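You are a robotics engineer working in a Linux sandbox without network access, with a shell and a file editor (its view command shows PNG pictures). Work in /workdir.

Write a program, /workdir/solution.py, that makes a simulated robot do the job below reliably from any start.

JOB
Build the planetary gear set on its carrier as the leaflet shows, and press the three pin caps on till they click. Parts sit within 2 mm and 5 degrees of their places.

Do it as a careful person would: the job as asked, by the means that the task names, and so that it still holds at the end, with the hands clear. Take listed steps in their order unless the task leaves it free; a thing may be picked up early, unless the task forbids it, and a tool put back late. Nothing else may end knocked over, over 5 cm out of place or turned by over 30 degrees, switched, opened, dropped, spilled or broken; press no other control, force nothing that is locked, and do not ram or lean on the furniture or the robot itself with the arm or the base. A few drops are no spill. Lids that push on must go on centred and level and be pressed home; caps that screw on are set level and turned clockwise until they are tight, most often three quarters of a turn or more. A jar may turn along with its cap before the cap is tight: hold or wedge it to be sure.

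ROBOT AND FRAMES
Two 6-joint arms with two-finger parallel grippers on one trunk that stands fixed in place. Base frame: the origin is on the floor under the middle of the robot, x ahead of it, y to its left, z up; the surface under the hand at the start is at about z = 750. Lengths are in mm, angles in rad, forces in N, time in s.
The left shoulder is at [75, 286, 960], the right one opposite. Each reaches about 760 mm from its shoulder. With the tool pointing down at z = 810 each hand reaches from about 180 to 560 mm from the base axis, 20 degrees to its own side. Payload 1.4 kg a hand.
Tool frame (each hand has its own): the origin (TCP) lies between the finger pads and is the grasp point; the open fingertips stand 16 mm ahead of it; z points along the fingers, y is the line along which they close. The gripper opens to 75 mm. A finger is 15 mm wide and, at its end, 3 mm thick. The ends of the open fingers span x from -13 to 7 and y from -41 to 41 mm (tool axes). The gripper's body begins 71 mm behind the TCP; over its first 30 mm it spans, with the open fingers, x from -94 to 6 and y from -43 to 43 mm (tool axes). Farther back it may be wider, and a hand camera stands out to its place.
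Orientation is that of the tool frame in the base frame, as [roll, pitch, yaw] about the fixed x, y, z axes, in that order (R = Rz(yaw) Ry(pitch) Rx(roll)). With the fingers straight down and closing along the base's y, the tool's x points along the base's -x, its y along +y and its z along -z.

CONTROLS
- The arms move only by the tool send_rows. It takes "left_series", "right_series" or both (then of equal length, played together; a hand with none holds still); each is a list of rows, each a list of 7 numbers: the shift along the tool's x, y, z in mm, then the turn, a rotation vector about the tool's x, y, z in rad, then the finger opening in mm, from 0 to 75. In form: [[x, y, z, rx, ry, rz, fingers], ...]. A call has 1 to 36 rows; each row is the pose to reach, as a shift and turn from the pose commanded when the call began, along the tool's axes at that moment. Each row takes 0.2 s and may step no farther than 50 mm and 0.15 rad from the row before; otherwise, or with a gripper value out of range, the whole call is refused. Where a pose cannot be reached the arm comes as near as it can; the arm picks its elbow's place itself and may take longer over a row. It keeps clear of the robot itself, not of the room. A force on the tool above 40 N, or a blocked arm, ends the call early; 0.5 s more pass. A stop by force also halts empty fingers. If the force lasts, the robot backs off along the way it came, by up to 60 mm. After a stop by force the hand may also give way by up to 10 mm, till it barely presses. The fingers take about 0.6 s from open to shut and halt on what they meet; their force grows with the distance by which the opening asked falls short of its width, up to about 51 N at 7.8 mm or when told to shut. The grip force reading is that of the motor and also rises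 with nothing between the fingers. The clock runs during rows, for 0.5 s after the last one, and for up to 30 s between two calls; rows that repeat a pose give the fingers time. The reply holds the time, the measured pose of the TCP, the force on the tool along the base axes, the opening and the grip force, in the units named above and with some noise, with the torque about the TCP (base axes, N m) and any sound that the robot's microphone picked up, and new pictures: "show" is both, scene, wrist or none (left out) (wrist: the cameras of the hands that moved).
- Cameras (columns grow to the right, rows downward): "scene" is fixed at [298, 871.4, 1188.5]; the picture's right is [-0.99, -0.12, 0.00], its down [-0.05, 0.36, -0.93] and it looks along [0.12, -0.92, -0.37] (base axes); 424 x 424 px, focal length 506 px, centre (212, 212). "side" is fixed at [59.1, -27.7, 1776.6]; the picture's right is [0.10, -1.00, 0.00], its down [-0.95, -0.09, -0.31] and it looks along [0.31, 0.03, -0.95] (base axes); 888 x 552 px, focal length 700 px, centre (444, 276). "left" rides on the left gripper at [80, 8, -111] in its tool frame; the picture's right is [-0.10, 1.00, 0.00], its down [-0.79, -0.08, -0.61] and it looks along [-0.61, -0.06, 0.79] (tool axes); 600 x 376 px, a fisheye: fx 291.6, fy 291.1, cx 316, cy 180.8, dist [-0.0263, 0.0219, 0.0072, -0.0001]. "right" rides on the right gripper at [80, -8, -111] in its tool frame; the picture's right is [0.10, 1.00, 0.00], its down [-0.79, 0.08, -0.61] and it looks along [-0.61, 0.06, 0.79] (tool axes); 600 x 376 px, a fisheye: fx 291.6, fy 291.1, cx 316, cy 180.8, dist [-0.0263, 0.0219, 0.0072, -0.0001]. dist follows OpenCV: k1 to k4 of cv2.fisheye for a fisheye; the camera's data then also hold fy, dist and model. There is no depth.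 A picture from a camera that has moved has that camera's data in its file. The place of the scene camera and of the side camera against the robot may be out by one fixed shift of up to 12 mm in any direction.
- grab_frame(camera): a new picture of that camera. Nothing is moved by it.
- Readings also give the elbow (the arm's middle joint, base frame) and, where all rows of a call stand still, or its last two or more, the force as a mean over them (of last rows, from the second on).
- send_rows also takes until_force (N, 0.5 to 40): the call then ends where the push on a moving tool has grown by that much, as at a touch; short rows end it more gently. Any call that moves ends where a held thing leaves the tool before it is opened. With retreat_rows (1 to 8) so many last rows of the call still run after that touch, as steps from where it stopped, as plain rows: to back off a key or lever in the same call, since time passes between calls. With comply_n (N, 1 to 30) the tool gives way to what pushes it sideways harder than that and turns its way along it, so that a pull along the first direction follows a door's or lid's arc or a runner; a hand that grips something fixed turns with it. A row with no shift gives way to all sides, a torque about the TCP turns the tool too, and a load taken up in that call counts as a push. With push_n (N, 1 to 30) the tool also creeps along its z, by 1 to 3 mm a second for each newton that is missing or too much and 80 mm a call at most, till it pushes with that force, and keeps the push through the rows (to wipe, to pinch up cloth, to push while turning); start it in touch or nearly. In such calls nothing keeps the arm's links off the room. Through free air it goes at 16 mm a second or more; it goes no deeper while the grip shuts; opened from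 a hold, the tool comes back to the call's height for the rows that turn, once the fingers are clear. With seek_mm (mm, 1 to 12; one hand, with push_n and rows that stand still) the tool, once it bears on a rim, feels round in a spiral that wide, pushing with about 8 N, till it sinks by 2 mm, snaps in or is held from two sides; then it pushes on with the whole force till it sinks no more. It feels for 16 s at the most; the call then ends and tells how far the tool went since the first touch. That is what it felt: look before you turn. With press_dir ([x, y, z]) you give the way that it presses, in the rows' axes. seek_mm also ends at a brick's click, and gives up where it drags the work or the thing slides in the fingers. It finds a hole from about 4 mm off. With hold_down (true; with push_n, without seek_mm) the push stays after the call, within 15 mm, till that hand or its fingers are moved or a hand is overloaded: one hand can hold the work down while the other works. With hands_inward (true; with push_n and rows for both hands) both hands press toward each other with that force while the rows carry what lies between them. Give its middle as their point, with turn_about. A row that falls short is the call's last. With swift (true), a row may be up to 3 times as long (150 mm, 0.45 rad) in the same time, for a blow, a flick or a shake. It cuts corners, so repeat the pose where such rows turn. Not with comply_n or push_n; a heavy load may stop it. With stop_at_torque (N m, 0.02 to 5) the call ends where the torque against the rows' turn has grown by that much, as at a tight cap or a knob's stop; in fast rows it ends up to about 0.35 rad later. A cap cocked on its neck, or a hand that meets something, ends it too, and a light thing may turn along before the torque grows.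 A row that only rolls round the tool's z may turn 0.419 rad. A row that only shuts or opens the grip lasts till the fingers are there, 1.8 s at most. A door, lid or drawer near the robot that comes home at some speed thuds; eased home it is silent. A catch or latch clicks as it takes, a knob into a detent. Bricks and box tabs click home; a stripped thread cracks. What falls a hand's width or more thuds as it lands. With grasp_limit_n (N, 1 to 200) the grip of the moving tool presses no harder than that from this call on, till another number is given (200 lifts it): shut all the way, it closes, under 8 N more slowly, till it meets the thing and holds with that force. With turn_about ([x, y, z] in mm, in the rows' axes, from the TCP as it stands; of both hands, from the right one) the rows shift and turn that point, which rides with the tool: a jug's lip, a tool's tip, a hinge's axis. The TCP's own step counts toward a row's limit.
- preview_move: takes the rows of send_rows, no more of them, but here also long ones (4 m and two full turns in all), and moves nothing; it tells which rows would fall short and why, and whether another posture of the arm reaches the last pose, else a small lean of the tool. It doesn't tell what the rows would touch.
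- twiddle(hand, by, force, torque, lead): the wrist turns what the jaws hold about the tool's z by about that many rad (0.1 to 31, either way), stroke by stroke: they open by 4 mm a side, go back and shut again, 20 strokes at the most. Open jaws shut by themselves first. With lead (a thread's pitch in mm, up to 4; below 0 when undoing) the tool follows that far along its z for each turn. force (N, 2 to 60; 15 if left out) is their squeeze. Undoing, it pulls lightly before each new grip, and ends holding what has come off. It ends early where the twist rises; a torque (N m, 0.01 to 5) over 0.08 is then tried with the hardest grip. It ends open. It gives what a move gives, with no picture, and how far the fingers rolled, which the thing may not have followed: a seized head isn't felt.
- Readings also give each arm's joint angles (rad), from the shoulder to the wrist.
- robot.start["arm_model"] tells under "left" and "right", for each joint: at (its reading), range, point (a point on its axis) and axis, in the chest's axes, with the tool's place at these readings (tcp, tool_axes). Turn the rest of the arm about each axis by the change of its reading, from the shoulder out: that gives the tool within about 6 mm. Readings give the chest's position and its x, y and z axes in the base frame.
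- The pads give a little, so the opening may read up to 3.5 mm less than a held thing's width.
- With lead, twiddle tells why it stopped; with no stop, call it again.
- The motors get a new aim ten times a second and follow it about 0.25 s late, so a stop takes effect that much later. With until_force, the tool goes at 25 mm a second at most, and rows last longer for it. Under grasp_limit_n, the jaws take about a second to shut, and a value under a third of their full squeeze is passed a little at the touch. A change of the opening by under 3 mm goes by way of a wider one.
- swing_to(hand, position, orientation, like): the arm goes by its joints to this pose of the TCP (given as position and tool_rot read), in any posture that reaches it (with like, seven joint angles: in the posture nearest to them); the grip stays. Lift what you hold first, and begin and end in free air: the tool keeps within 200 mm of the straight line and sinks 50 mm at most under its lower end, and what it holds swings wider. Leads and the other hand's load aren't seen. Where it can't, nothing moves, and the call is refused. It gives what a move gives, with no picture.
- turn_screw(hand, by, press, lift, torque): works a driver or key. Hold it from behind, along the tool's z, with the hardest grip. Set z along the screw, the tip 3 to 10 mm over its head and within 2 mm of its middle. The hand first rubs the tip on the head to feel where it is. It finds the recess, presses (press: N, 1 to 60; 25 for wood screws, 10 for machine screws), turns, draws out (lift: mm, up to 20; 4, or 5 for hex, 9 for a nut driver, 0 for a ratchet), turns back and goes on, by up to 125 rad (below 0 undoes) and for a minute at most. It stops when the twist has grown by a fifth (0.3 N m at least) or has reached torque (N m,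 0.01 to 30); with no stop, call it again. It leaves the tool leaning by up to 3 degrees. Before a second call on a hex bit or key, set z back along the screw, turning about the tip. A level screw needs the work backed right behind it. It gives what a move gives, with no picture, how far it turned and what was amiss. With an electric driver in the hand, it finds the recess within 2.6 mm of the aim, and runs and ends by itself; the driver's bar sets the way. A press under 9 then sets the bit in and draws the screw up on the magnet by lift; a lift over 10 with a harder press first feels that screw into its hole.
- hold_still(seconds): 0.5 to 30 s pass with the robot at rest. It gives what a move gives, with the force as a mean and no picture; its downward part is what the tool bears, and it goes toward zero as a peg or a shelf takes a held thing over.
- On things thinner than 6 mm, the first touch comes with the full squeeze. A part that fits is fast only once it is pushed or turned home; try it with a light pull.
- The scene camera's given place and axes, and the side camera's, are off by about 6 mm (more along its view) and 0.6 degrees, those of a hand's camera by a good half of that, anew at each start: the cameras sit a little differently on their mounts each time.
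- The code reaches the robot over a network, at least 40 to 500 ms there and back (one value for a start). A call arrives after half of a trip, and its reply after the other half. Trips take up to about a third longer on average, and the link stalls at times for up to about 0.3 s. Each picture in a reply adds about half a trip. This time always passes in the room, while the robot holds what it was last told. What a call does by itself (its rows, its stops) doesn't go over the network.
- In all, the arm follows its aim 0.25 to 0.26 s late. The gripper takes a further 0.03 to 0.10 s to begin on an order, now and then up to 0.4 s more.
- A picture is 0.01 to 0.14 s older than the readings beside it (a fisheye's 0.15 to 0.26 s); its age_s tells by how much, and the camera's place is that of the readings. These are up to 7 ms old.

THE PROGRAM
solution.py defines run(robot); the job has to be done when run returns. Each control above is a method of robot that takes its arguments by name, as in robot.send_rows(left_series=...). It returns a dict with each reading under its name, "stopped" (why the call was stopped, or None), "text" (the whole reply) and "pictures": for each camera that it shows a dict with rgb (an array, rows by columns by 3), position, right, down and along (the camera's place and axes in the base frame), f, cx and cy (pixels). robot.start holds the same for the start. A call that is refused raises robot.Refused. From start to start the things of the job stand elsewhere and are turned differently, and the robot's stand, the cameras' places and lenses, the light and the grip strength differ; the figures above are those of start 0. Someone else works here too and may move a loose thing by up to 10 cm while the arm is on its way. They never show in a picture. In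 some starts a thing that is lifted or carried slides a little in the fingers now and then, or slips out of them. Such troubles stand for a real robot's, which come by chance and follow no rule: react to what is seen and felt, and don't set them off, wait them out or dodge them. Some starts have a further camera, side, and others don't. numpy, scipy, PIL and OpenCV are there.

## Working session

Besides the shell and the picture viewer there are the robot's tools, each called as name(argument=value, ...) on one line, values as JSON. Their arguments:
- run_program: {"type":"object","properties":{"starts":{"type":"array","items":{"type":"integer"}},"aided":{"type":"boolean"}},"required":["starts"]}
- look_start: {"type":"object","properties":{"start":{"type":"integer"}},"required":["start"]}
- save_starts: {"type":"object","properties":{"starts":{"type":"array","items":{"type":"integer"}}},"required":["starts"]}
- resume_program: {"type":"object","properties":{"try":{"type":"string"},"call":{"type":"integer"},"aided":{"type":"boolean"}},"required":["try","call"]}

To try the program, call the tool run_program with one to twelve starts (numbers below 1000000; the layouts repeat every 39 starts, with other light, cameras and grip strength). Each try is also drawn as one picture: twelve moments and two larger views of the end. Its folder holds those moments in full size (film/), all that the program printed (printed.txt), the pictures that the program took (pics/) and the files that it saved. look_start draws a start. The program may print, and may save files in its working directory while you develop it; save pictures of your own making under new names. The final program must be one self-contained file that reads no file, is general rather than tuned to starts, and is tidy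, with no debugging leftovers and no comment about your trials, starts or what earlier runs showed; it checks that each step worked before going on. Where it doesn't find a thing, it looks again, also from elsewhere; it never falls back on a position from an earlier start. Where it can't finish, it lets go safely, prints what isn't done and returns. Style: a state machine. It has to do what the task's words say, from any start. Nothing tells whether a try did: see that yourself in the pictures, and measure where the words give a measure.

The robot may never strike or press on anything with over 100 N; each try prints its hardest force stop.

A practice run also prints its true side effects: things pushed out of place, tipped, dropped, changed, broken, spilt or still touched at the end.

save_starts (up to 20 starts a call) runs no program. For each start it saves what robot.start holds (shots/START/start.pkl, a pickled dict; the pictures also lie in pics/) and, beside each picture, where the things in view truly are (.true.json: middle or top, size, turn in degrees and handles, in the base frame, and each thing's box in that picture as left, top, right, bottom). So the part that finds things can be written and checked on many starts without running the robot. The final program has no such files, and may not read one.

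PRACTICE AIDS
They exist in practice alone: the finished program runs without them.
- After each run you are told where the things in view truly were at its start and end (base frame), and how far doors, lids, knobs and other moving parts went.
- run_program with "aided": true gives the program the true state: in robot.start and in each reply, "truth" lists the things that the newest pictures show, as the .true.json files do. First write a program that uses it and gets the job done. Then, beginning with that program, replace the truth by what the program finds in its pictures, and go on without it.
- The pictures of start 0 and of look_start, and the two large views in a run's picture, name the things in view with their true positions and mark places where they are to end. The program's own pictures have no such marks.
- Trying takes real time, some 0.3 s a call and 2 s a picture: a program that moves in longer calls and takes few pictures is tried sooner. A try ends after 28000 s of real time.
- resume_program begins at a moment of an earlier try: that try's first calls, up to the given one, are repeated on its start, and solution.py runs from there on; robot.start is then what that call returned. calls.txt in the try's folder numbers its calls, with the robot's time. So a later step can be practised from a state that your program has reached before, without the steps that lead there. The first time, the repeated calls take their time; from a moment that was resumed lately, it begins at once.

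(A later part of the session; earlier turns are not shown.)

```bash
cd /workdir && cat src/10_base.py src/20_shapes.py
```

```text
"""Build the planetary gear set on its carrier and press the three pin caps home.

The hand cameras find the parts and, as a by-product, calibrate the arms. Every part
is picked, measured in the fingers, lined up with the carrier in the same picture,
lowered by touch and checked. Lengths are in mm, angles in rad, forces in N.
"""
from dataclasses import dataclass, field, replace
from itertools import islice, product

import cv2
import numpy as np
from scipy.spatial.transform import Rotation

HANDS = ("left", "right")
TABLE = 750.0
UP = np.array([0.0, 0.0, 1.0])
DEG = np.pi / 180
FULL_OPEN = 75.0
SAFE_HEIGHT = 872.0                         # of the empty tool while it travels
FINGERTIP = np.array([7.0, 0.0, 16.0])      # the fingers' leading corner, tool frame
STAND_FRONT, STAND_TOP = 165.0, 864.0       # the slab that the arms stand on, with a margin


# ---------------------------------------------------------------- rigid motions

def frame(axes=np.eye(3), at=(0, 0, 0)):
    pose = np.eye(4)
    pose[:3, :3], pose[:3, 3] = axes, at
    return pose


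def spin(vector):
    return cv2.Rodrigues(np.asarray(vector, float))[0]


def upright(at, yaw=0.0):
    return frame(spin(yaw * UP), at)


def inverse(pose):
    return frame(pose[:3, :3].T, -pose[:3, :3].T @ pose[:3, 3])


def carry(pose, points):
    return np.asarray(points, float) @ pose[:3, :3].T + pose[:3, 3]


def nudged(pose, change):
    """The pose shifted by change[:3] and turned on the spot by change[3:], in outer axes."""
    return frame(spin(change[3:]) @ pose[:3, :3], pose[:3, 3] + change[:3])


def shifted(pose, offset):
    return frame(pose[:3, :3], pose[:3, 3] + offset)


def raised(pose, height):
    return shifted(pose, height * UP)


def change_to(goal, pose):
    """The change that nudges pose onto goal."""
    turn = Rotation.from_matrix(goal[:3, :3] @ pose[:3, :3].T).as_rotvec()
    return np.r_[goal[:3, 3] - pose[:3, 3], turn]


def stride(goal, pose, pace):
    """How many rows it takes from a pose to goal."""
    change = change_to(goal, pose)
    return max(length(change[:3]) / pace, length(change[3:]) / 0.1)


def straight(start, goal, pace):
    """The rows' poses from start to goal."""
    count = int(stride(goal, start, pace)) + 1
    return [nudged(start, change_to(goal, start) * k / count) for k in range(1, count + 1)]


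def lever(offsets):
    """How points at these offsets from a pose's origin move with a change of the pose."""
    offsets = np.atleast_2d(offsets)
    turning = np.cross(np.eye(3), offsets[:, None]).transpose(0, 2, 1)
    return np.concatenate([np.broadcast_to(np.eye(3), turning.shape), turning], 2)


def tool_axes(heading, lean):
    """Fingers down and closing level, their tips leaning towards the heading."""
    return spin(heading * UP) @ spin([0, -lean, 0]) @ np.diag([-1.0, 1, -1])


def yaw_of(pose):
    return np.arctan2(pose[1, 0] - pose[0, 1], pose[0, 0] + pose[1, 1])


def turn_from_upright(axis):
    return unit(np.cross(UP, axis)) * np.arccos(np.clip(axis[2], -1, 1))


def wrapped(angle, period=2 * np.pi):
    return (angle + period / 2) % period - period / 2


def polar(radius, angle, z=0.0):
    return np.stack(np.broadcast_arrays(radius * np.cos(angle), radius * np.sin(angle), z), -1)


def length(vectors):
    return np.sqrt(np.einsum("...i,...i", vectors, vectors))


def unit(vectors):
    return vectors / (length(vectors)[..., None] + 1e-12)


class Chain:
    """An arm's kinematics as its motors read them."""
    JOINTS = [0, 1, 3, 4, 5, 6]

    def __init__(self, start, hand):
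        model = start["arm_model"][hand]
        chest = np.round(start["chest position"], -1)
        self.axes = unit(np.array(model["axis"], float)[self.JOINTS])
        self.points = np.array(model["point"])[self.JOINTS] + chest
        self.home = np.array(model["at"])[self.JOINTS]
        self.limits = np.array(model["range"])[self.JOINTS]
        axes = Rotation.from_matrix(np.array(model["tool_axes"]).T).as_matrix()
        self.tool = frame(axes, model["tcp"] + chest)
        self.base = self.points[0]

    def forward(self, angles):
        """The tool's pose and the matrix of its changes with the joint angles."""
        pose, axes, points = np.eye(4), [], []
        for axis, point, turn in zip(self.axes, self.points, angles - self.home):
            axes.append(pose[:3, :3] @ axis)
            points.append(carry(pose, point))
            turned = spin(axis * turn)
            pose = pose @ frame(turned, point - turned @ point)
        pose = pose @ self.tool
        return pose, np.vstack([np.cross(axes, pose[:3, 3] - points).T, np.transpose(axes)])

    def solve(self, goal, guess=None):
        """Joint angles for a tool pose, or None if there are none."""
        if guess is None:
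            out = carry(goal, [-44, 0, -240]) - self.base
            bearing, heading = np.arctan2(out[1], out[0]), np.arctan2(goal[1, 1], goal[0, 1]) - np.pi / 2
            guess = [-bearing, 0.5, 1.6, 0.8, np.pi / 2, wrapped(heading - bearing)]
        angles = np.array(guess, float)
        for _ in range(16):
            pose, slopes = self.forward(angles)
            step = np.linalg.solve(slopes, change_to(goal, pose))
            angles += step / max(1.0, np.abs(step).max() / 0.4)
            if np.abs(step).max() < 1e-4:
                return wrapped(angles)
            angles[2] = max(angles[2], 0.1)
        return None

    def slack(self, angles):
        """How far the joints are from their limits and the elbow from straight."""
        if angles is None:
            return -1.0
        return min((angles - self.limits[:, 0]).min(), (self.limits[:, 1] - angles).min(), angles[2] - 0.35)


# ---------------------------------------------------------------- the parts

@dataclass(frozen=True)
class Edge:
    """A visible edge of a round feature, in the frame of its part (origin mid-underside).

    With a top it is the outline of a wall from z to top, otherwise a rim at z, of which
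    only the near (half = 1) or the far half (-1) may show. The picture gets darker (-1)
    or brighter (1) going outwards over it, or either (0).
    """
    radius: float
    z: float
    outwards: int = 0
    half: int = 0
    top: float = None
    at: tuple = (0.0, 0.0)
    arm_end: bool = False   # only the half away from the part's axis exists

    def moved(self, offset):
        return replace(self, z=self.z + offset[2], top=self.top and self.top + offset[2],
                       at=tuple(self.at + np.asarray(offset[:2])))

    def trace(self, eye):
        """Points along the edge as seen from eye, with its outward normals and tangents."""
        towards = np.arctan2(eye[1] - self.at[1], eye[0] - self.at[0])
        if self.top is None:
            count = int(np.clip(4 * self.radius, 20, 160))
            angles = (np.arange(count) + 0.5) * 2 * np.pi / count
            angles = towards + angles[self.half * np.cos(angles) >= 0.15 * abs(self.half)]
            if self.arm_end:
                angles = angles[polar(1, angles)[:, :2] @ self.at > 0]
            heights, tangents = self.z, polar(1, angles + np.pi / 2)
        else:
            count = int((self.top - self.z) / 2) + 1
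            aside = np.arccos(min(1.0, self.radius / length(eye[:2] - self.at)))
            angles = np.repeat([towards - aside, towards + aside], count)
            heights, tangents = np.tile(np.linspace(self.z, self.top, count), 2), np.tile(UP, (2 * count, 1))
        return polar(self.radius, angles, heights) + [*self.at, 0], polar(1, angles), tangents


@dataclass(frozen=True)
class Solid:
    """An upright cylinder or tube that hides what lies behind it and is in the fingers' way."""
    radius: float
    z: float
    top: float
    inner: float = -np.inf
    at: tuple = (0.0, 0.0)

    def moved(self, offset):
        return replace(self, z=self.z + offset[2], top=self.top + offset[2], at=tuple(self.at + np.asarray(offset[:2])))

    def hides(self, points, eye):
        """Which points it hides from eye; those on its own surface get no margin."""
        sight, centre = eye - points, self.at - points[:, :2]
        margin = np.where(length(centre) > self.radius + 1.5, 1.0, -1.0)
        enter, leave = ((z - points[:, 2]) / sight[:, 2] for z in (self.z - margin, self.top + margin))
        enter = np.maximum(enter, 0)
        closest = np.clip((centre * sight[:, :2]).sum(1) / (sight[:, :2] ** 2).sum(1), enter, leave)
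        near, *ends = (length(centre - along[:, None] * sight[:, :2]) for along in (closest, enter, leave))
        return (points[:, 2] < self.top - 0.6) & (near < self.radius + margin) & (np.maximum(*ends) > self.inner)

    def clearance(self, points):
        distance = length(points[:, :2] - self.at)
        return np.maximum(np.maximum(distance - self.radius, self.inner - distance), points[:, 2] - self.top).min()


@dataclass(frozen=True)
class Hold:
    """How a part is gripped."""
    width: float
    tips: float             # height of the fingertips over the part's underside
    tilt: float             # degrees by which it is rocked where it does not go in
    twist: float = 0.0      # and turned to and fro
    aside: float = 0.0      # distance of the grip from the part's axis


@dataclass(frozen=True)
class Kind:
    name: str
    count: int
    radius: float
    height: float
    edges: tuple
    solids: tuple = ()
    hold: Hold = None

    @property
    def core(self):
        """The shape without the carrier's and the ring's rims, which are easily taken for each other."""
        return replace(self, edges=tuple(edge for edge in self.edges if edge.radius < 50))


def at_pins(*features, reach=1.0):
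    return tuple(f.moved(pin * reach) for pin in PINS for f in features)


PINS = polar(33.0, np.arange(3) * 2 * np.pi / 3)
DISC_HEIGHT = 30.0          # of the carrier's face, the origin of its frame, over the table
PIN_TOP, POST_TOP = 35.0, 26.0

CARRIER = Kind("carrier", 1, 58, PIN_TOP,
               (Edge(58.1, 0, -1), Edge(10.9, 1.7), Edge(6, 4, top=23), Edge(6, 24.6, half=1), Edge(4.6, POST_TOP))
               + at_pins(Edge(4.9, 2, top=20), Edge(4.9, 0, 1, 1), Edge(4, 24.5, top=32), Edge(4, 33.8, half=1),
                         Edge(2.8, PIN_TOP)),
               (Solid(58, -30, -1), Solid(6, 0, POST_TOP))
               + at_pins(Solid(4.9, 0, 22), Solid(4, 22, PIN_TOP)))
WASHER = Kind("washer", 3, 12, 2, (Edge(12, 2), Edge(5.1, 2)), (Solid(12, 0, 0.8),), Hold(24, 0, 9))
BEARING = Kind("bearing", 3, 8, 20, (Edge(8, 20, -1), Edge(5, 19.8, 1), Edge(7.6, 1, 0, 1), Edge(7.7, 2, top=17)),
               (Solid(8, 0, 20),), Hold(16, 7, 5))
SUN = Kind("sun", 1, 20, 46, (Edge(10.9, 46), Edge(6.3, 46, 1), Edge(10.9, 22, top=44), Edge(10.9, 20, 0, 1)),
           (Solid(19.5, 0, 20), Solid(11, 20, 46)), Hold(22, 28, 4))
PLANET = Kind("planet", 3, 16.5, 20, (Edge(8.15, 19.6, 1),), (Solid(16.5, 0, 20),), Hold(32.5, 7, 3, 6))
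RING = Kind("ring", 1, 57, 19, (Edge(57, 19, -1),), (Solid(57, 0, 19, 46),), Hold(10, 5, 1.5, 4, 52))
SPIDER = Kind("spider", 1, 44, 16,
              (Edge(16.9, 16, -1), Edge(12.2, 16, 1)) + at_pins(Edge(3.9, 4, 1), Edge(10.9, 4, -1, arm_end=True)),
              (Solid(17, 0, 16),) + at_pins(Solid(11, 0, 4)) + at_pins(Solid(11, 0, 4), reach=0.65), Hold(34, 6, 3, 2))
CAP = Kind("cap", 3, 8, 11, (Edge(8.1, 11, 0, -1), Edge(7.9, 1.2, 0, 1), Edge(8, 1.5, top=9.5)), (Solid(8, 0, 11),), Hold(16, 3, 4))
KINDS = (CARRIER, RING, SPIDER, SUN, PLANET, WASHER, BEARING, CAP)


@dataclass(frozen=True)
class Step:
    """One part's place on the carrier, and the height at which it first meets something there."""
    kind: Kind
    seat: tuple
    entry: float


def on_pins(kind, z, entry):
    return tuple(Step(kind, tuple(pin + z * UP), entry) for pin in PINS)


LEAFLET = (*on_pins(WASHER, 0, PIN_TOP), *on_pins(BEARING, 2, PIN_TOP), Step(SUN, (0, 0, 2), POST_TOP),
           *on_pins(PLANET, 2, PIN_TOP), Step(RING, (0, 0, 0), 22), Step(SPIDER, (0, 0, 22.5), 48),
           *on_pins(CAP, 26.5, PIN_TOP))

# One finger's corners and the stretches of its outline; y counts outwards from its pad.
FINGER = np.array([[7, 0, 16], [7, 3, 16], [-7, 0, 16], [-7, 3, 16], [6, 7.5, -7], [-23, 7.5, -7], [-23, 0, -7],
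                   [6, 26, -48], [-50, 26, -45], [6, 27, -66], [6, 0, -66], [-50, 0, -45], [-55, 0, -66]], float)
FINGER_OUTLINE = (([7, 2.9, 14.5], [6.3, 6.55, -4], 14), ([5.9, 9.35, -11], [5.5, 18.6, -35], 6),
                  ([-6.8, 0, 14.5], [-28.5, 0, -14], 14), ([7, 0.4, 16], [7, 2.3, 16], 4))


def finger_points(points, opening, side):
    return (np.asarray(points) + [0, opening / 2, 0]) * [1, side, 1]


def hand_points(opening):
    """Points on the fingers, the gripper's body and its camera, in the tool frame."""
    finger = []
    for z in (16, 11, 6, 1, -4, -9, -15, -22, -30, -39, -48, -58):
        back, thick = np.interp(z, [-66, -45, -14, 16], [-55, -50, -28, -7]), np.interp(z, [-48, -35, -4, 16], [26, 19, 6.5, 3])
        finger += [(x, y, z) for x in np.linspace(back, 7, int((7 - back) / 6) + 1) for y in (0, thick)]
    body = [(x, y, -70) for x in np.linspace(-94, 6, 6) for y in np.linspace(-50, 50, 6)]
    camera = [(x, y, z) for x in (40, 68, 94) for y in (-22, 0, 22) for z in (-99, -126)]
    return np.vstack([finger_points(finger, opening, -1), finger_points(finger, opening, 1), body, camera])
```

```bash
cd /workdir && cat src/50_arm.py
```

```text
# ---------------------------------------------------------------- an arm

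SHOULDER_ROOM = 70.0        # the robot keeps a hand this far from the axis of its own shoulder
OPEN_HAND = hand_points(FULL_OPEN)
STIFFNESS = np.array([80, 80, 80, 10, 10, 10]) * 1000.0      # of the joints, N mm per rad
ELBOW_SWAY = 0.014          # the most that the elbow of a stretched arm may turn per mm of sway


def under_stand(reading):
    """By how much a tool pose would have to rise for the hand to keep clear of the robot's stand."""
    points = carry(reading, OPEN_HAND)
    return np.max(STAND_TOP - points[points[:, 0] < STAND_FRONT, 2], initial=0.0)


class Setback(Exception):
    """A step did not work out; it may be tried again."""


class Arm:
    """One arm, moved by true poses: its readings corrected by the world's calibration.

    Its aim is the pose commanded, reckoned as the reading that this would lead to in free air.
    """

    def __init__(self, robot, hand, world):
        self.robot, self.hand, self.world = robot, hand, world
        self.chain = Chain(robot.start, hand)
        self.drift, self.sway_angle, self.clicked = np.zeros(6), 0.0, False
        self._note(robot.start)
        self.aim, self.order, self.barred = self.reading, FULL_OPEN, []
        lens = robot.start["pictures"][hand]
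        axes = Rotation.from_matrix(np.transpose([lens["right"], lens["down"], lens["along"]])).as_matrix()
        self.given_mount = world.mounts[hand] = inverse(self.reading) @ frame(axes, lens["position"])

    def _note(self, reply):
        axes = Rotation.from_euler("xyz", reply[self.hand + "_tool_rot"]).as_matrix()
        self.reading = frame(axes, reply[self.hand + "_position"])
        self.angles = np.array(reply[self.hand + "_joint angles"])[Chain.JOINTS]
        self.opening = reply[self.hand + "_width"]
        self.force = np.array(reply[self.hand + "_contact_force"])
        self.clicked |= any(word in str(reply.get("heard", "")) for word in ("snap", "click"))

    def effects(self, angles):
        """How the errors of joints, base and tool change the tool's pose."""
        pose, by_joints = self.chain.forward(angles)
        by_base = np.vstack([lever(pose[:3, 3] - self.chain.base)[0], np.eye(6)[3:]])
        return np.hstack([by_joints, by_base, np.kron(np.eye(2), pose[:3, :3])])

    def error(self, angles):
        return self.effects(angles) @ self.world.errors[self.hand] + self.drift

    @property
    def pose(self):
        return nudged(self.reading, self.error(self.angles))

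    def angles_for(self, goal):
        """The joint readings at which the tool is truly at goal, or None."""
        angles = self.chain.solve(goal)
        for _ in range(2):
            if angles is not None:
                angles = self.chain.solve(nudged(goal, -self.error(angles)), angles)
        return angles

    def slack(self, goal):
        return self.chain.slack(self.angles_for(goal))

    def reaches(self, goal, slack):
        """Whether the tool gets there with the hand clear of the robot's stand and of the arm's own shoulder."""
        if self.slack(goal) < slack or any(stride(goal, barred, 10) < 2 for barred in self.barred):
            return False
        reading = self.reading_for(goal)
        return not under_stand(reading) and length((carry(reading, OPEN_HAND) - self.chain.base)[:, :2]).min() > SHOULDER_ROOM

    def overhead(self, pose, height):
        """The joint readings for a pose raised to a height, and drawn in if that is too far; or None."""
        inwards = unit((self.chain.base - pose[:3, 3]) * [1, 1, 0])
        for back in (0, 15, 30, 50):
            angles = self.angles_for(shifted(pose, back * inwards + max(0.0, height - pose[2, 3]) * UP))
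            if self.chain.slack(angles) > 0.02:
                return angles
        return None

    def reading_for(self, goal):
        angles = self.angles_for(goal)
        if angles is None:
            raise Setback("a pose is out of reach")
        return self.chain.forward(angles)[0]

    def send(self, aims, **options):
        """Play these commanded poses and return the last reply."""
        aims = [pose for last, aim in zip([self.aim, *aims], aims) for pose in straight(last, aim, 45)]
        for first in range(0, len(aims), 36):
            batch = aims[first:first + 36]
            rows = [[*map(float, change_to(inverse(self.aim) @ aim, np.eye(4))), self.order] for aim in batch]
            reply = self.robot.send_rows(**{self.hand + "_series": rows}, **options)
            self._note(reply)
            self.aim = batch[-1]
            if reply["stopped"] or ("out of reach" in reply["text"] and stride(self.aim, self.reading, 20) > 1):
                self.aim = self.reading
                raise Setback(reply["stopped"] or "the arm did not get there")
        return reply

    def line_to(self, aim, pace):
        return straight(self.aim, aim, pace)

    def shift(self, offset, pace):
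        self.send(self.line_to(shifted(self.aim, offset), pace))

    def relax(self):
        """Take the load off whatever the tool bears on."""
        self.send(self.line_to(self.reading, 12))

    def pushing(self, reading, force, point):
        """The aim at which a point of the tool, held up at this reading, pushes with a force."""
        pose, slopes = self.chain.forward(self.angles)
        torques = slopes.T @ np.r_[force, np.cross(pose[:3, :3] @ point, force)]
        return self.chain.forward(self.angles + torques / STIFFNESS)[0] @ inverse(pose) @ reading

    def softness(self, point):
        """How far the aim has to sink for each newton of a push straight down."""
        return self.reading[2, 3] - self.pushing(self.reading, -UP, point)[2, 3]

    def swayed(self, aim, row, sway):
        """A row's aim, swaying through the middle in ever new directions to free the joints from their friction."""
        self.sway_angle += 17 * DEG
        way = polar(1, self.sway_angle)
        elbow = abs(np.linalg.solve(self.chain.forward(self.angles)[1], np.r_[way, 0, 0, 0])[2])
        return shifted(aim, way * sway * np.sin(row * np.pi / 3) / max(1.0, elbow / ELBOW_SWAY))

    def wiggle(self, aim, sway=2.0):
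        change = change_to(aim, self.aim)
        self.send([self.swayed(nudged(self.aim, change * row / 12), row, sway) for row in range(1, 13)])

    def descend(self, goal, free=0.0, push=3.0, sway=2.0, point=FINGERTIP):
        """Wiggle down to goal, or until a point of the tool bears on something with push newtons.

        Down to the height free over goal nothing is in the way, and the aim learns from what
        the readings miss it by. Returns the height over goal at which it ends.
        """
        wanted = self.reading_for(goal)
        height = self.reading[2, 3] - wanted[2, 3]
        lag = 0.0 if height > free else max(0.0, self.reading[2, 3] - self.aim[2, 3])
        while height > 0.8 and lag < (push - 0.3) * self.softness(point):
            step = np.clip(height - free if height > free + 2.5 else height, 2.5, 7.0)
            if lag > 3:
                step = min(step, push * self.softness(point) - lag + 1)
            aim = raised(wanted, self.aim[2, 3] - wanted[2, 3] - step)
            if lag > 3 and height < free + 2.5:
                aim = self.pushing(raised(wanted, height), -UP * (lag + step) / self.softness(point), point)
            self.wiggle(aim, sway)
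            steering, before, height = height > free + 0.5, height, self.reading[2, 3] - wanted[2, 3]
            lag = 0.0 if steering and before - height > 0.85 * step else max(0.0, lag + step - (before - height))
            if steering and lag < 2:
                self.aim = nudged(self.aim, change_to(raised(self.reading, -lag), self.aim) * [0.7, 0.7, 1, 0.7, 0.7, 0.7])
            note("descend", change_to(self.reading, wanted)[:3], change_to(self.reading, wanted)[3:] / DEG, "lead", change_to(self.aim, self.reading)[:3], "lag %.1f" % lag, self.force)
        return height

    def rock(self, goal, point, tilt, twist):
        """Bear down on a part that is held up over goal, tilting it round and round. Returns its height afterwards."""
        wanted = self.reading_for(goal)
        level = raised(wanted, self.reading[2, 3] - wanted[2, 3])
        pivot, start, aims = carry(level, point), self.sway_angle, []
        for row in range(1, 25):
            turn = polar(tilt * min(3, row, 24 - row) / 3, start + row * np.pi / 6, twist * np.sin(row * np.pi / 6))
            for share in (1, 0.6, 0.3, 0):
                aim = self.pushing(frame(spin(share * turn), pivot) @ frame(at=-pivot) @ level, -3 * UP, point)
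                if self.chain.slack(self.chain.solve(aim, self.angles)) > 0.02:
                    break
            aims.append(self.swayed(aim, row, 5))
        self.send(aims)
        note("rock", change_to(self.reading, wanted)[:3], change_to(self.reading, wanted)[3:] / DEG, "lead", change_to(self.aim, self.reading)[:3], self.force)
        return self.reading[2, 3] - wanted[2, 3]

    def swing(self, stops, pace):
        """The rows' poses from one set of joint readings to another, without a dip and over the stand."""
        poses = [self.chain.forward(angles)[0] for angles in np.linspace(*stops, 81)]
        floor, index = np.linspace(poses[0][2, 3], poses[-1][2, 3], 81), np.arange(81)
        needs = [max(under_stand(pose), z - pose[2, 3]) for pose, z in zip(poses, floor)]
        poses = [raised(pose, np.max(needs - 2.0 * abs(index - k))) for k, pose in enumerate(poses)]
        rows = np.cumsum([0] + [stride(b, a, pace) for a, b in zip(poses, poses[1:])])
        return [poses[k] for k in np.searchsorted(rows, np.linspace(0, rows[-1], int(rows[-1]) + 2) - 1e-9)]

    def travel(self, goal, height, pace=35):
        """Go to a pose by way of the given height, swinging by the joints up there."""
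        if length(self.aim[:3, 3] - self.reading[:3, 3]) > 12:
            self.relax()
        stops = [self.angles if self.pose[2, 3] > height else self.overhead(self.pose, height)]
        self.drift = np.zeros(6)
        stops.append(self.overhead(goal, height))
        if any(angles is None for angles in stops):
            raise Setback("the way is out of reach")
        swing = self.swing(stops, pace)
        self.barred.append(goal)
        self.send(self.line_to(swing[0], pace) + swing[1:] + straight(swing[-1], self.reading_for(goal), pace))
        self.barred.pop()

    def grip(self, opening):
        self.order = float(np.clip(opening, 0, FULL_OPEN))
        self.send([self.aim] * 2)

    def look(self):
        """A new picture, and the shot that its sightings go into."""
        return self.view_of(self.send([self.aim], show="wrist")["pictures"][self.hand])

    def view_of(self, picture):
        axes = Rotation.from_matrix(np.transpose([picture["right"], picture["down"], picture["along"]])).as_matrix()
        self.reading = frame(axes, picture["position"]) @ inverse(self.given_mount)
        shot = Shot(self.hand, self.reading, self.effects(self.angles))
        return View(picture, self.pose, self.world.mounts[self.hand], self.opening), shot
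```

```bash
cd /workdir && cat src/70_handle.py
```

```text
# ---------------------------------------------------------------- handling a part

SEATED = 4.0                # a part that stops this near its seat is on it
SNAP_LIMIT = 17.0           # the hardest push on a cap
CLEAR_SIGHT = 0.5           # support of a fit that needs no second look
ATTEMPTS = ((0, 0, 0), (0, 0, 1), (2, 0, -1), (-2, 0, 0.5), (0, 1.5, -0.5), (0, -1.5, 0))   # ahead, aside, share of the twist


@dataclass
class Load:
    """A part in the fingers."""
    arm: Arm
    kind: Kind
    grip: Grip
    expected: np.ndarray    # its pose in the tool's frame, from where the fingers closed
    held: np.ndarray        # the same, from pictures
    support: float = 0.1    # of the fit that this rests on

    def still_there(self):
        return abs(self.arm.opening - self.kind.hold.width + 1) < 4

    def check(self):
        if not self.still_there():
            raise Setback(f"the {self.kind.name} has slipped out")

    def tool_for(self, grip, pose, height=0.0, turn=0.0):
        """The tool's pose that brings the part to this height over a pose."""
        heading = grip.heading + turn
        if self.kind is SPIDER and pose[2, 3] > TABLE + 1:
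            heading -= wrapped(yaw_of(frame(tool_axes(grip.heading, grip.lean)) @ self.held) - yaw_of(pose), 2 * np.pi / 3)
        axes = tool_axes(heading, grip.lean)
        return frame(axes, pose[:3, 3] + height * UP - axes @ self.held[:3, 3])

    def gauge(self, view=None):
        """See how the part lies in the fingers, unless an earlier picture has shown that clearly."""
        if self.support < CLEAR_SIGHT:
            view = view or self.arm.look()[0]
            fit = fit_shape(view, self.kind, view.tool @ self.expected, spread_of(2, 0.2, 0.7 * DEG, 2 * DEG), 8)
            moved = change_to(inverse(view.tool) @ fit.pose, self.expected)
            note("gauge", moved[:3], moved[3:] / DEG, "%.2f %.2f" % (fit.support, fit.seen)); keep("gauge " + self.kind.name, view, (self.kind, fit.pose, "%.2f" % fit.support))
            if fit.support > self.support + 0.15:
                self.held, self.support = inverse(view.tool) @ fit.pose, fit.support

    def watch(self, carrier=None):
        """See whether the part has slid down in the fingers and, in the same picture, where the hand is over the carrier."""
        self.check()
        kind, view = self.kind, self.arm.look()[0]
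        self.gauge(view)
        pose, spread = view.tool @ self.held, spread_of(0.3, 2, 0.7 * DEG, 1 * DEG)
        slides = np.arange(0, np.clip(kind.height - kind.hold.tips - 3, 1, 10), 3)
        fits = [fit_shape(view, kind, raised(pose, -slide), spread, 2) for slide in slides]
        fit = max(fits, key=lambda fit: fit.support - 0.12 * (pose[2, 3] - fit.pose[2, 3] > 3.5))
        items = [(self.kind, fit.pose, "%.2f" % fit.support)]
        note("held", " ".join("%.1f:%.2f" % (f.pose[2, 3] - pose[2, 3], f.support) for f in fits), change_to(fit.pose, pose)[:2], change_to(fit.pose, pose)[3:] / DEG)
        if fit.support > 0.3 and pose[2, 3] - fit.pose[2, 3] > 3.5:
            self.held, self.support = inverse(view.tool) @ fit.pose, fit.support
            say("SLID")
        if carrier:
            fit = take_bearings(self.arm, view, carrier, kind, view.tool @ self.held)
            items.append((carrier.shape, fit.pose, "%.2f" % fit.support))
        keep("held " + self.kind.name, view, *items)
        if carrier and fit.seen > 0.1 and fit.support < 0.15:
            raise Setback("the carrier is not where it was")

    def release(self):
        self.arm.relax()
        self.arm.grip(max(self.kind.hold.width, self.arm.opening) + 8)


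def pick_up(arm, grip, part):
    """Close the fingers on a part where a last look shows it."""
    kind = part.kind
    seen = part.pose if part.perched else upright([*part.place, TABLE], yaw_of(part.pose))
    arm.order = kind.hold.width + 2 * FINGER_ROOM
    arm.travel(raised(grip.pose(seen), kind.height - kind.hold.tips + 17 + 12 * part.aslant), SAFE_HEIGHT)
    if not part.aslant:
        view, _ = arm.look()
        fit = fit_shape(view, kind, seen, spread_of(4, 0.5, 0.5 * DEG, 3 * DEG), 10)
        keep("pre " + kind.name, view, (kind, fit.pose, "%.2f" % fit.support))
        note("pregrasp", kind.name, change_to(fit.pose, seen)[:3], "%.2f %.2f" % (fit.support, fit.seen))
        if fit.support < 0.22:
            raise Setback(f"the {kind.name} is no longer there")
        seen = upright([*fit.pose[:2, 3], seen[2, 3]], yaw_of(fit.pose))
    goal = grip.pose(seen)
    if kind is WASHER:
        left = arm.descend(raised(goal, -6), free=10, push=2.5, sway=1.2) - 6
        note("table touched at %.2f" % left)
    elif arm.descend(goal, sway=1.5) > 4:
        raise Setback(f"the fingers met something on their way round the {kind.name}")
    held = inverse(arm.pose) @ seen
    held[1, 3] = grip.side * kind.hold.aside
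    if kind is RING:
        held[0, 3] = (inverse(goal) @ seen)[0, 3] - 4
    load = Load(arm, kind, grip, held, held)
    arm.grip(0)
    note("gripped", arm.opening, change_to(arm.pose, goal)[:3], "held", load.held[:3, 3])
    if not load.still_there():
        load.release()
        raise Setback(f"the fingers did not close on the {kind.name}")
    if kind is not CAP:     # which cannot be told from its shadow until it is lifted
        load.gauge()
    return load


def set_down(load, grip, spot):
    """Stand the part on the table. Returns its pose."""
    arm = load.arm
    arm.travel(load.tool_for(grip, spot, 18), grip.carry_height)
    load.watch()
    arm.descend(load.tool_for(grip, spot, -6), free=10, push=2, sway=1.2, point=load.held[:3, 3])
    load.check()
    pose = arm.pose @ load.held
    load.release()
    return upright([*pose[:2, 3], TABLE], yaw_of(pose))


def feel_for_pin(load, hover):
    """Push a part with a wide bore against the pin inside it from three sides. Returns how far off the pin is."""
    arm, point = load.arm, load.held[:3, 3]
    arm.descend(hover, free=11, point=point)
    wanted, places = arm.reading_for(hover), []
    for way in polar(1, np.arange(3) * 2 * np.pi / 3):
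        arm.wiggle(arm.pushing(shifted(wanted, 4 * way), 1.2 * way - UP, point))
        places.append(carry(arm.reading, point) - carry(wanted, point))
    note("felt", *places, np.mean(places, 0))
    return np.mean(places, 0) * [1, 1, 0]


def lower(load, goal, free):
    """Lower the part towards a goal, rocking it wherever it is held up. Returns the height at which it ends."""
    arm, point, hold, stalls = load.arm, load.held[:3, 3], load.kind.hold, 0
    height = arm.descend(goal, free, point=point)
    while height > SEATED + 3 and stalls < 2:
        say("  blocked at %.1f" % (height - 3), change_to(arm.pose, raised(goal, 3))[:2])
        before, height = height, arm.rock(goal, point, hold.tilt * DEG, hold.twist * DEG)
        if height < before - 2.5:
            height = arm.descend(goal, np.inf, point=point)
        else:
            stalls += 1
    load.check()
    return height


def press(load):
    """Push a cap down until it clicks. Returns whether it did."""
    arm = load.arm
    level = arm.reading
    for force in np.arange(6, SNAP_LIMIT, 2.5):
        if not arm.clicked:
            arm.send(arm.line_to(arm.pushing(level, -force * UP, load.held[:3, 3]), 3))
            note("press", force, arm.pose[:3, 3], arm.force)
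    return arm.clicked


def insert(load, grip, carrier, step):
    """Lower the part onto its seat; where it does not go in, lift it and try a little aside."""
    arm, kind, entry = load.arm, load.kind, step.entry - step.seat[2]
    arm.travel(load.tool_for(grip, carrier.pose @ upright(step.seat), entry + 19), grip.carry_height)
    arm.clicked = False
    for ahead, aside, turn in ATTEMPTS:
        load.watch(carrier)
        arm.descend(load.tool_for(grip, carrier.pose @ upright(step.seat), entry + 8))
        load.watch(carrier)
        seat, turn = carrier.pose @ upright(step.seat), turn * kind.hold.twist * DEG
        target, free = shifted(seat, spin(grip.heading * UP) @ [ahead, aside, 0]), entry + 4
        if kind is PLANET:
            target, free = shifted(seat, feel_for_pin(load, load.tool_for(grip, seat, 23, turn))), np.inf
        goal = load.tool_for(grip, target, -3, turn)
        height = lower(load, goal, free) - 3
        say("  lowered to %.1f" % height, change_to(arm.pose, load.tool_for(grip, seat, 0, turn))[:3], arm.force)
        if height < SEATED and (kind is not CAP or press(load)):
            return
        arm.relax()
        arm.wiggle(raised(arm.aim, entry + 19 - height))
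    raise Setback(f"the {kind.name} does not go in")


def on_seat(arm, carrier, step):
    """Whether a new picture shows the step's part on its seat. A planet is known by the washer that it hides."""
    kind, view = step.kind, arm.look()[0]
    base = take_bearings(arm, view, carrier, kind, carrier.pose @ upright(step.seat))
    seat = base.pose @ upright(step.seat)
    if kind is PLANET:
        washer = carry(seat, polar(10.3, AROUND))
        orange = sample(view.cues()[..., TopView.ORANGE], view.project(washer))
        note("seated?", kind.name, "base %.2f" % base.support, "shown %.2f orange %.2f" % (view.shows(washer).mean(), np.mean(orange > 0.5)))
        keep("after " + kind.name, view, (carrier.shape, base.pose), (kind, seat))
        return view.shows(washer).mean() > 0.6 and np.mean(orange > 0.5) < 0.1
    fit = fit_shape(view, kind, seat, spread_of(0.3, 1.5, 0.5 * DEG, 1 * DEG), 2, [(base.pose, carrier.shape.solids)])
    note("seated?", kind.name, "base %.2f" % base.support, "%.1f:%.2f %.2f" % (fit.pose[2, 3] - seat[2, 3], fit.support, fit.seen))
    keep("after " + kind.name, view, (carrier.shape, base.pose), (kind, fit.pose, "%.2f" % fit.support))
    return fit.support > 0.25 and fit.pose[2, 3] - seat[2, 3] < SEATED


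def ring_offset(arm, carrier):
    """How far a new picture shows the ring off the carrier's axis, and the direction in which that is surest."""
    view, shape = arm.look()[0], carrier.shape
    pose = take_bearings(arm, view, carrier, RING, carrier.pose).pose
    ring = fit_shape(view, replace(shape, edges=RING.edges), pose, TRACKING, 7)
    core = fit_shape(view, shape.core, ring.pose, spread_of(3, 0.02, 0.01 * DEG, 2 * DEG), 7)
    note("ring off", (ring.pose - core.pose)[:2, 3], "%.2f %.2f" % (ring.support, core.support), unit(np.cross(UP, view.eye - pose[:3, 3])))
    keep("ring off", view, (shape.core, core.pose), (RING, ring.pose))
    if ring.support < 0.3 or core.support < 0.2:
        raise Setback("the ring cannot be measured")
    return (ring.pose - core.pose)[:3, 3] * [1, 1, 0], unit(np.cross(UP, view.eye - pose[:3, 3]))


def measure_ring(arm, carrier):
    """The ring's offset from the carrier's axis, as seen from two sides."""
    weights, total = 1e-3 * np.eye(3), np.zeros(3)
    for askew in (45, -45):
        pose = vantage(arm, carrier.pose[:3, 3] + RING.height * UP, 220, askew * DEG)
        if pose is not None:
            arm.travel(pose, SAFE_HEIGHT)
            offset, across = ring_offset(arm, carrier)
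            weight = np.outer(across, across) + 0.2 * np.eye(3)
            weights, total = weights + weight, total + weight @ offset
    return np.linalg.solve(weights, total)


def shift_ring(arm, grip, carrier, offset):
    """Grip the seated ring again and move it back by its offset, watching it move."""
    opening = arm.order = RING.hold.width + 2 * FINGER_ROOM + 2
    arm.travel(raised(grip.pose(shifted(carrier.pose, offset)), 36), SAFE_HEIGHT)
    take_bearings(arm, arm.look()[0], carrier, RING, carrier.pose)
    if arm.descend(grip.pose(shifted(carrier.pose, offset)), sway=1.5) > 6:
        raise Setback("the fingers met something on their way round the ring")
    centred = ring_offset(arm, carrier)[0] - offset
    arm.grip(0)
    for _ in range(6):
        offset = ring_offset(arm, carrier)[0] - centred
        if length(offset) < 0.5:
            break
        arm.wiggle(shifted(arm.aim, -0.8 * offset), 1.2)
    arm.grip(opening)
    arm.wiggle(raised(arm.aim, 20), 1.2)
    arm.shift(20 * UP, 8)
    arm.grip(FULL_OPEN)
```

```bash
cd /workdir && cat src/80_job.py
```

```text
# ---------------------------------------------------------------- the job

PATIENCE = 10               # setbacks borne in one step
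MISSES = 6                  # parts of the map that may fail to show before the table is surveyed anew
SURVEYS = 3                 # such surveys for one step
CENTRED = 1.0               # how far off the carrier's axis the ring may stay


class Job:
    """The state machine: each state is a method that returns the next one."""

    def __init__(self, robot):
        self.robot, self.world = robot, World()
        self.arms = [Arm(robot, hand, self.world) for hand in HANDS]
        self.steps, self.parked, self.clues = list(LEAFLET), [], []
        self.setbacks = self.misses = self.surveys = 0
        self.carrier = self.part = self.route = self.load = None

    def run(self):
        state = resumed(self) or self.calibrate
        while state:
            try:
                checkpoint(self, state)
                state = state()
            except (Setback, self.robot.Refused, np.linalg.LinAlgError) as trouble:
                print("Setback:", trouble); note("SETBACK", trouble)
                self.setbacks += 1
                state = self.recover if self.setbacks < PATIENCE + 3 else self.give_up if self.setbacks < PATIENCE + 6 else None

    @property
    def seat(self):
        return self.carrier.pose @ upright(self.steps[0].seat)

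    def park(self, arm):
        if arm not in self.parked:
            side = 1 if arm.hand == "left" else -1
            arm.travel(frame(tool_axes(side * 30 * DEG, 10 * DEG), [280, side * 420, 1000]), SAFE_HEIGHT)
            self.parked.append(arm)

    def use(self, arm):
        """Clear the way for this arm."""
        for other in self.arms:
            if other is not arm:
                self.park(other)
        self.parked = [other for other in self.parked if other is not arm]
        return arm

    def look_at(self, arm, target, distance, askew=0.0):
        """Observe a point from above, if the arm can. Returns the parts that it saw."""
        pose = vantage(arm, target, distance, askew)
        if pose is None:
            return []
        self.use(arm).travel(pose, SAFE_HEIGHT)
        if arm.order < FULL_OPEN:
            arm.grip(FULL_OPEN)
        return observe(arm)

    def all_found(self, kind):
        return sum(part.belief > 1 for part in self.world.of_kind(kind)) >= sum(step.kind is kind for step in self.steps)

    # ------------------------------------------------------------ states

    def calibrate(self):
        for arm in self.arms:
            self.carrier = calibrate_arm(self.use(arm), self.carrier)
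        return self.survey

    def survey(self):
        for arm in reversed(self.arms):
            survey_side(self.use(arm), self.surveys)
        for p in sorted(self.world.standing(), key=lambda p: p.kind.name): note("map", p.kind.name, p.pose[:3, 3], "%.1f" % p.belief, p.slant / DEG)
        return self.choose

    def choose(self):
        """Settle on the part for the next step."""
        if not self.steps:
            return self.finish
        if self.setbacks >= PATIENCE:
            return self.give_up
        if self.clues:
            return self.search
        for self.part in self.world.of_kind(self.steps[0].kind) if self.misses < MISSES else ():
            self.route = plan(self.arms, self.part, self.seat)
            if self.route:
                return self.inspect
        self.misses, self.surveys = 0, self.surveys + 1
        say("SURVEY for", self.steps[0].kind.name)
        return self.survey if self.surveys <= SURVEYS else self.give_up

    def search(self):
        """Look round the place where a part was lost."""
        target = np.array([*self.clues.pop(), TABLE])
        say("SEARCH", self.steps[0].kind.name, target)
        arm = min(self.arms, key=lambda arm: length(target - arm.chain.base) - 80 * (arm not in self.parked))
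        for distance, askew in ((300, 0), (260, 45), (260, -45)):
            if not self.all_found(self.steps[0].kind):
                self.look_at(arm, target, distance, askew * DEG)
        return self.choose

    def inspect(self):
        """Make sure from close by that the part is what and where the map says; a washer's slant takes two views."""
        part, arm, sightings = self.part, self.route.arm, 0
        for askew in (0, 40, -40):
            sightings += part in self.look_at(arm, part.pose[:3, 3], 215, askew * DEG)
            sure = sightings > (part.kind is WASHER) and part.belief > 1.5
            if sure or not part.present:
                break
        note("inspected", part.kind.name, part.pose[:3, 3], "%.1f" % part.belief, part.slant / DEG, sightings)
        self.route = sure and plan(self.arms, part, self.seat)
        if self.route:
            return self.pick
        say("not confirmed", part.kind.name, part.place, "%.1f" % part.belief, sightings)
        part.present, self.clues, self.misses = False, [part.place], self.misses + 1
        return self.choose

    def pick(self):
        r = self.route
        say("STEP", 15 - len(self.steps), self.part.kind.name, self.part.pose[:3, 3], r.arm.hand, "lean %.0f pick %.0f put %.0f" % (r.pick.lean / DEG, r.pick.heading / DEG, r.put.heading / DEG), "cost %.1f" % r.cost, "" if r.final else "via %s" % r.goal[:2, 3])
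        arm, part = self.use(self.route.arm), self.part
        self.world.failures.append((part.place, self.route.pick.heading))
        self.load = pick_up(arm, self.route.pick, part)
        part.present = False
        self.world.mat.vacate(part)
        arm.relax()
        arm.shift(25 * UP, 6)
        self.load.check()
        self.load.gauge()
        return self.place if self.route.final else self.set_aside

    def set_aside(self):
        pose = set_down(self.load, self.route.put, self.route.goal)
        self.world.parts.append(Part(self.load.kind, pose, belief=5, handed=True))
        self.load = None
        return self.choose

    def place(self):
        load, arm, step = self.load, self.load.arm, self.steps[0]
        self.world.failures.append((self.seat[:2, 3], self.route.put.heading))
        insert(load, self.route.put, self.carrier, step)
        load.release()
        self.load = None
        arm.shift((step.entry - step.seat[2] + 20) * UP, 8)
        return self.check

    def check(self):
        """See that the part has stayed on its seat, from other sides if need be."""
        step, arm = self.steps[0], self.route.arm
        arm.grip(FULL_OPEN)
        seen = on_seat(arm, self.carrier, step)
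        for askew in (0, 50, -50):
            pose = None if seen else vantage(arm, self.seat[:3, 3], 190, askew * DEG)
            if pose is not None:
                say("CHECK AGAIN")
                arm.travel(pose, SAFE_HEIGHT)
                seen = on_seat(arm, self.carrier, step)
        if not seen:
            self.clues = [self.carrier.place]
            raise Setback(f"the {step.kind.name} has not stayed on its seat")
        self.carrier.build_on(self.steps.pop(0))
        self.world.failures.clear()
        self.setbacks = self.misses = self.surveys = 0
        return self.centre if step.kind is RING else self.choose

    def centre(self):
        """The ring has play in its teeth: shift it while it lies off the carrier's axis."""
        arm = self.route.arm
        for _ in range(3):
            offset = measure_ring(arm, self.carrier)
            say("RING", offset)
            if length(offset) < CENTRED:
                break
            shift_ring(arm, self.route.put, self.carrier, offset)
        return self.choose

    def recover(self):
        """Get a hand that still holds its part rid of it, and begin the step anew."""
        load = self.load
        if load and load.still_there():
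            load.arm.relax()
            self.world.mat.refresh(self.world.standing())
            for spot in islice(free_spots(self.world, load.kind, self.part.place), 12):
                for grip in grips_at(load.arm, load.kind, spot, load.grip.lean, load.grip.side, AROUND, self.world.standing()):
                    self.route = Route(load.arm, load.grip, grip, spot, 0)
                    return self.set_aside
            raise Setback(f"there is no place for the {load.kind.name}")
        if load:
            self.clues, self.load = [self.part.place, load.arm.pose[:2, 3]], None
        for arm in self.arms:
            if not arm.order:
                arm.grip(arm.opening + 2 * FINGER_ROOM)
        return self.choose if self.carrier else self.calibrate

    def give_up(self):
        if self.load:
            load, self.load = self.load, None
            load.arm.descend(raised(load.arm.pose, TABLE - load.arm.pose[2, 3]), free=np.inf)
            load.release()
        return self.finish

    def finish(self):
        for arm in self.arms:
            self.park(arm)


def run(robot):
    job = Job(robot)
    job.run()
    for step in job.steps:
        print(f"Not done: a {step.kind.name} is not in its place")
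```

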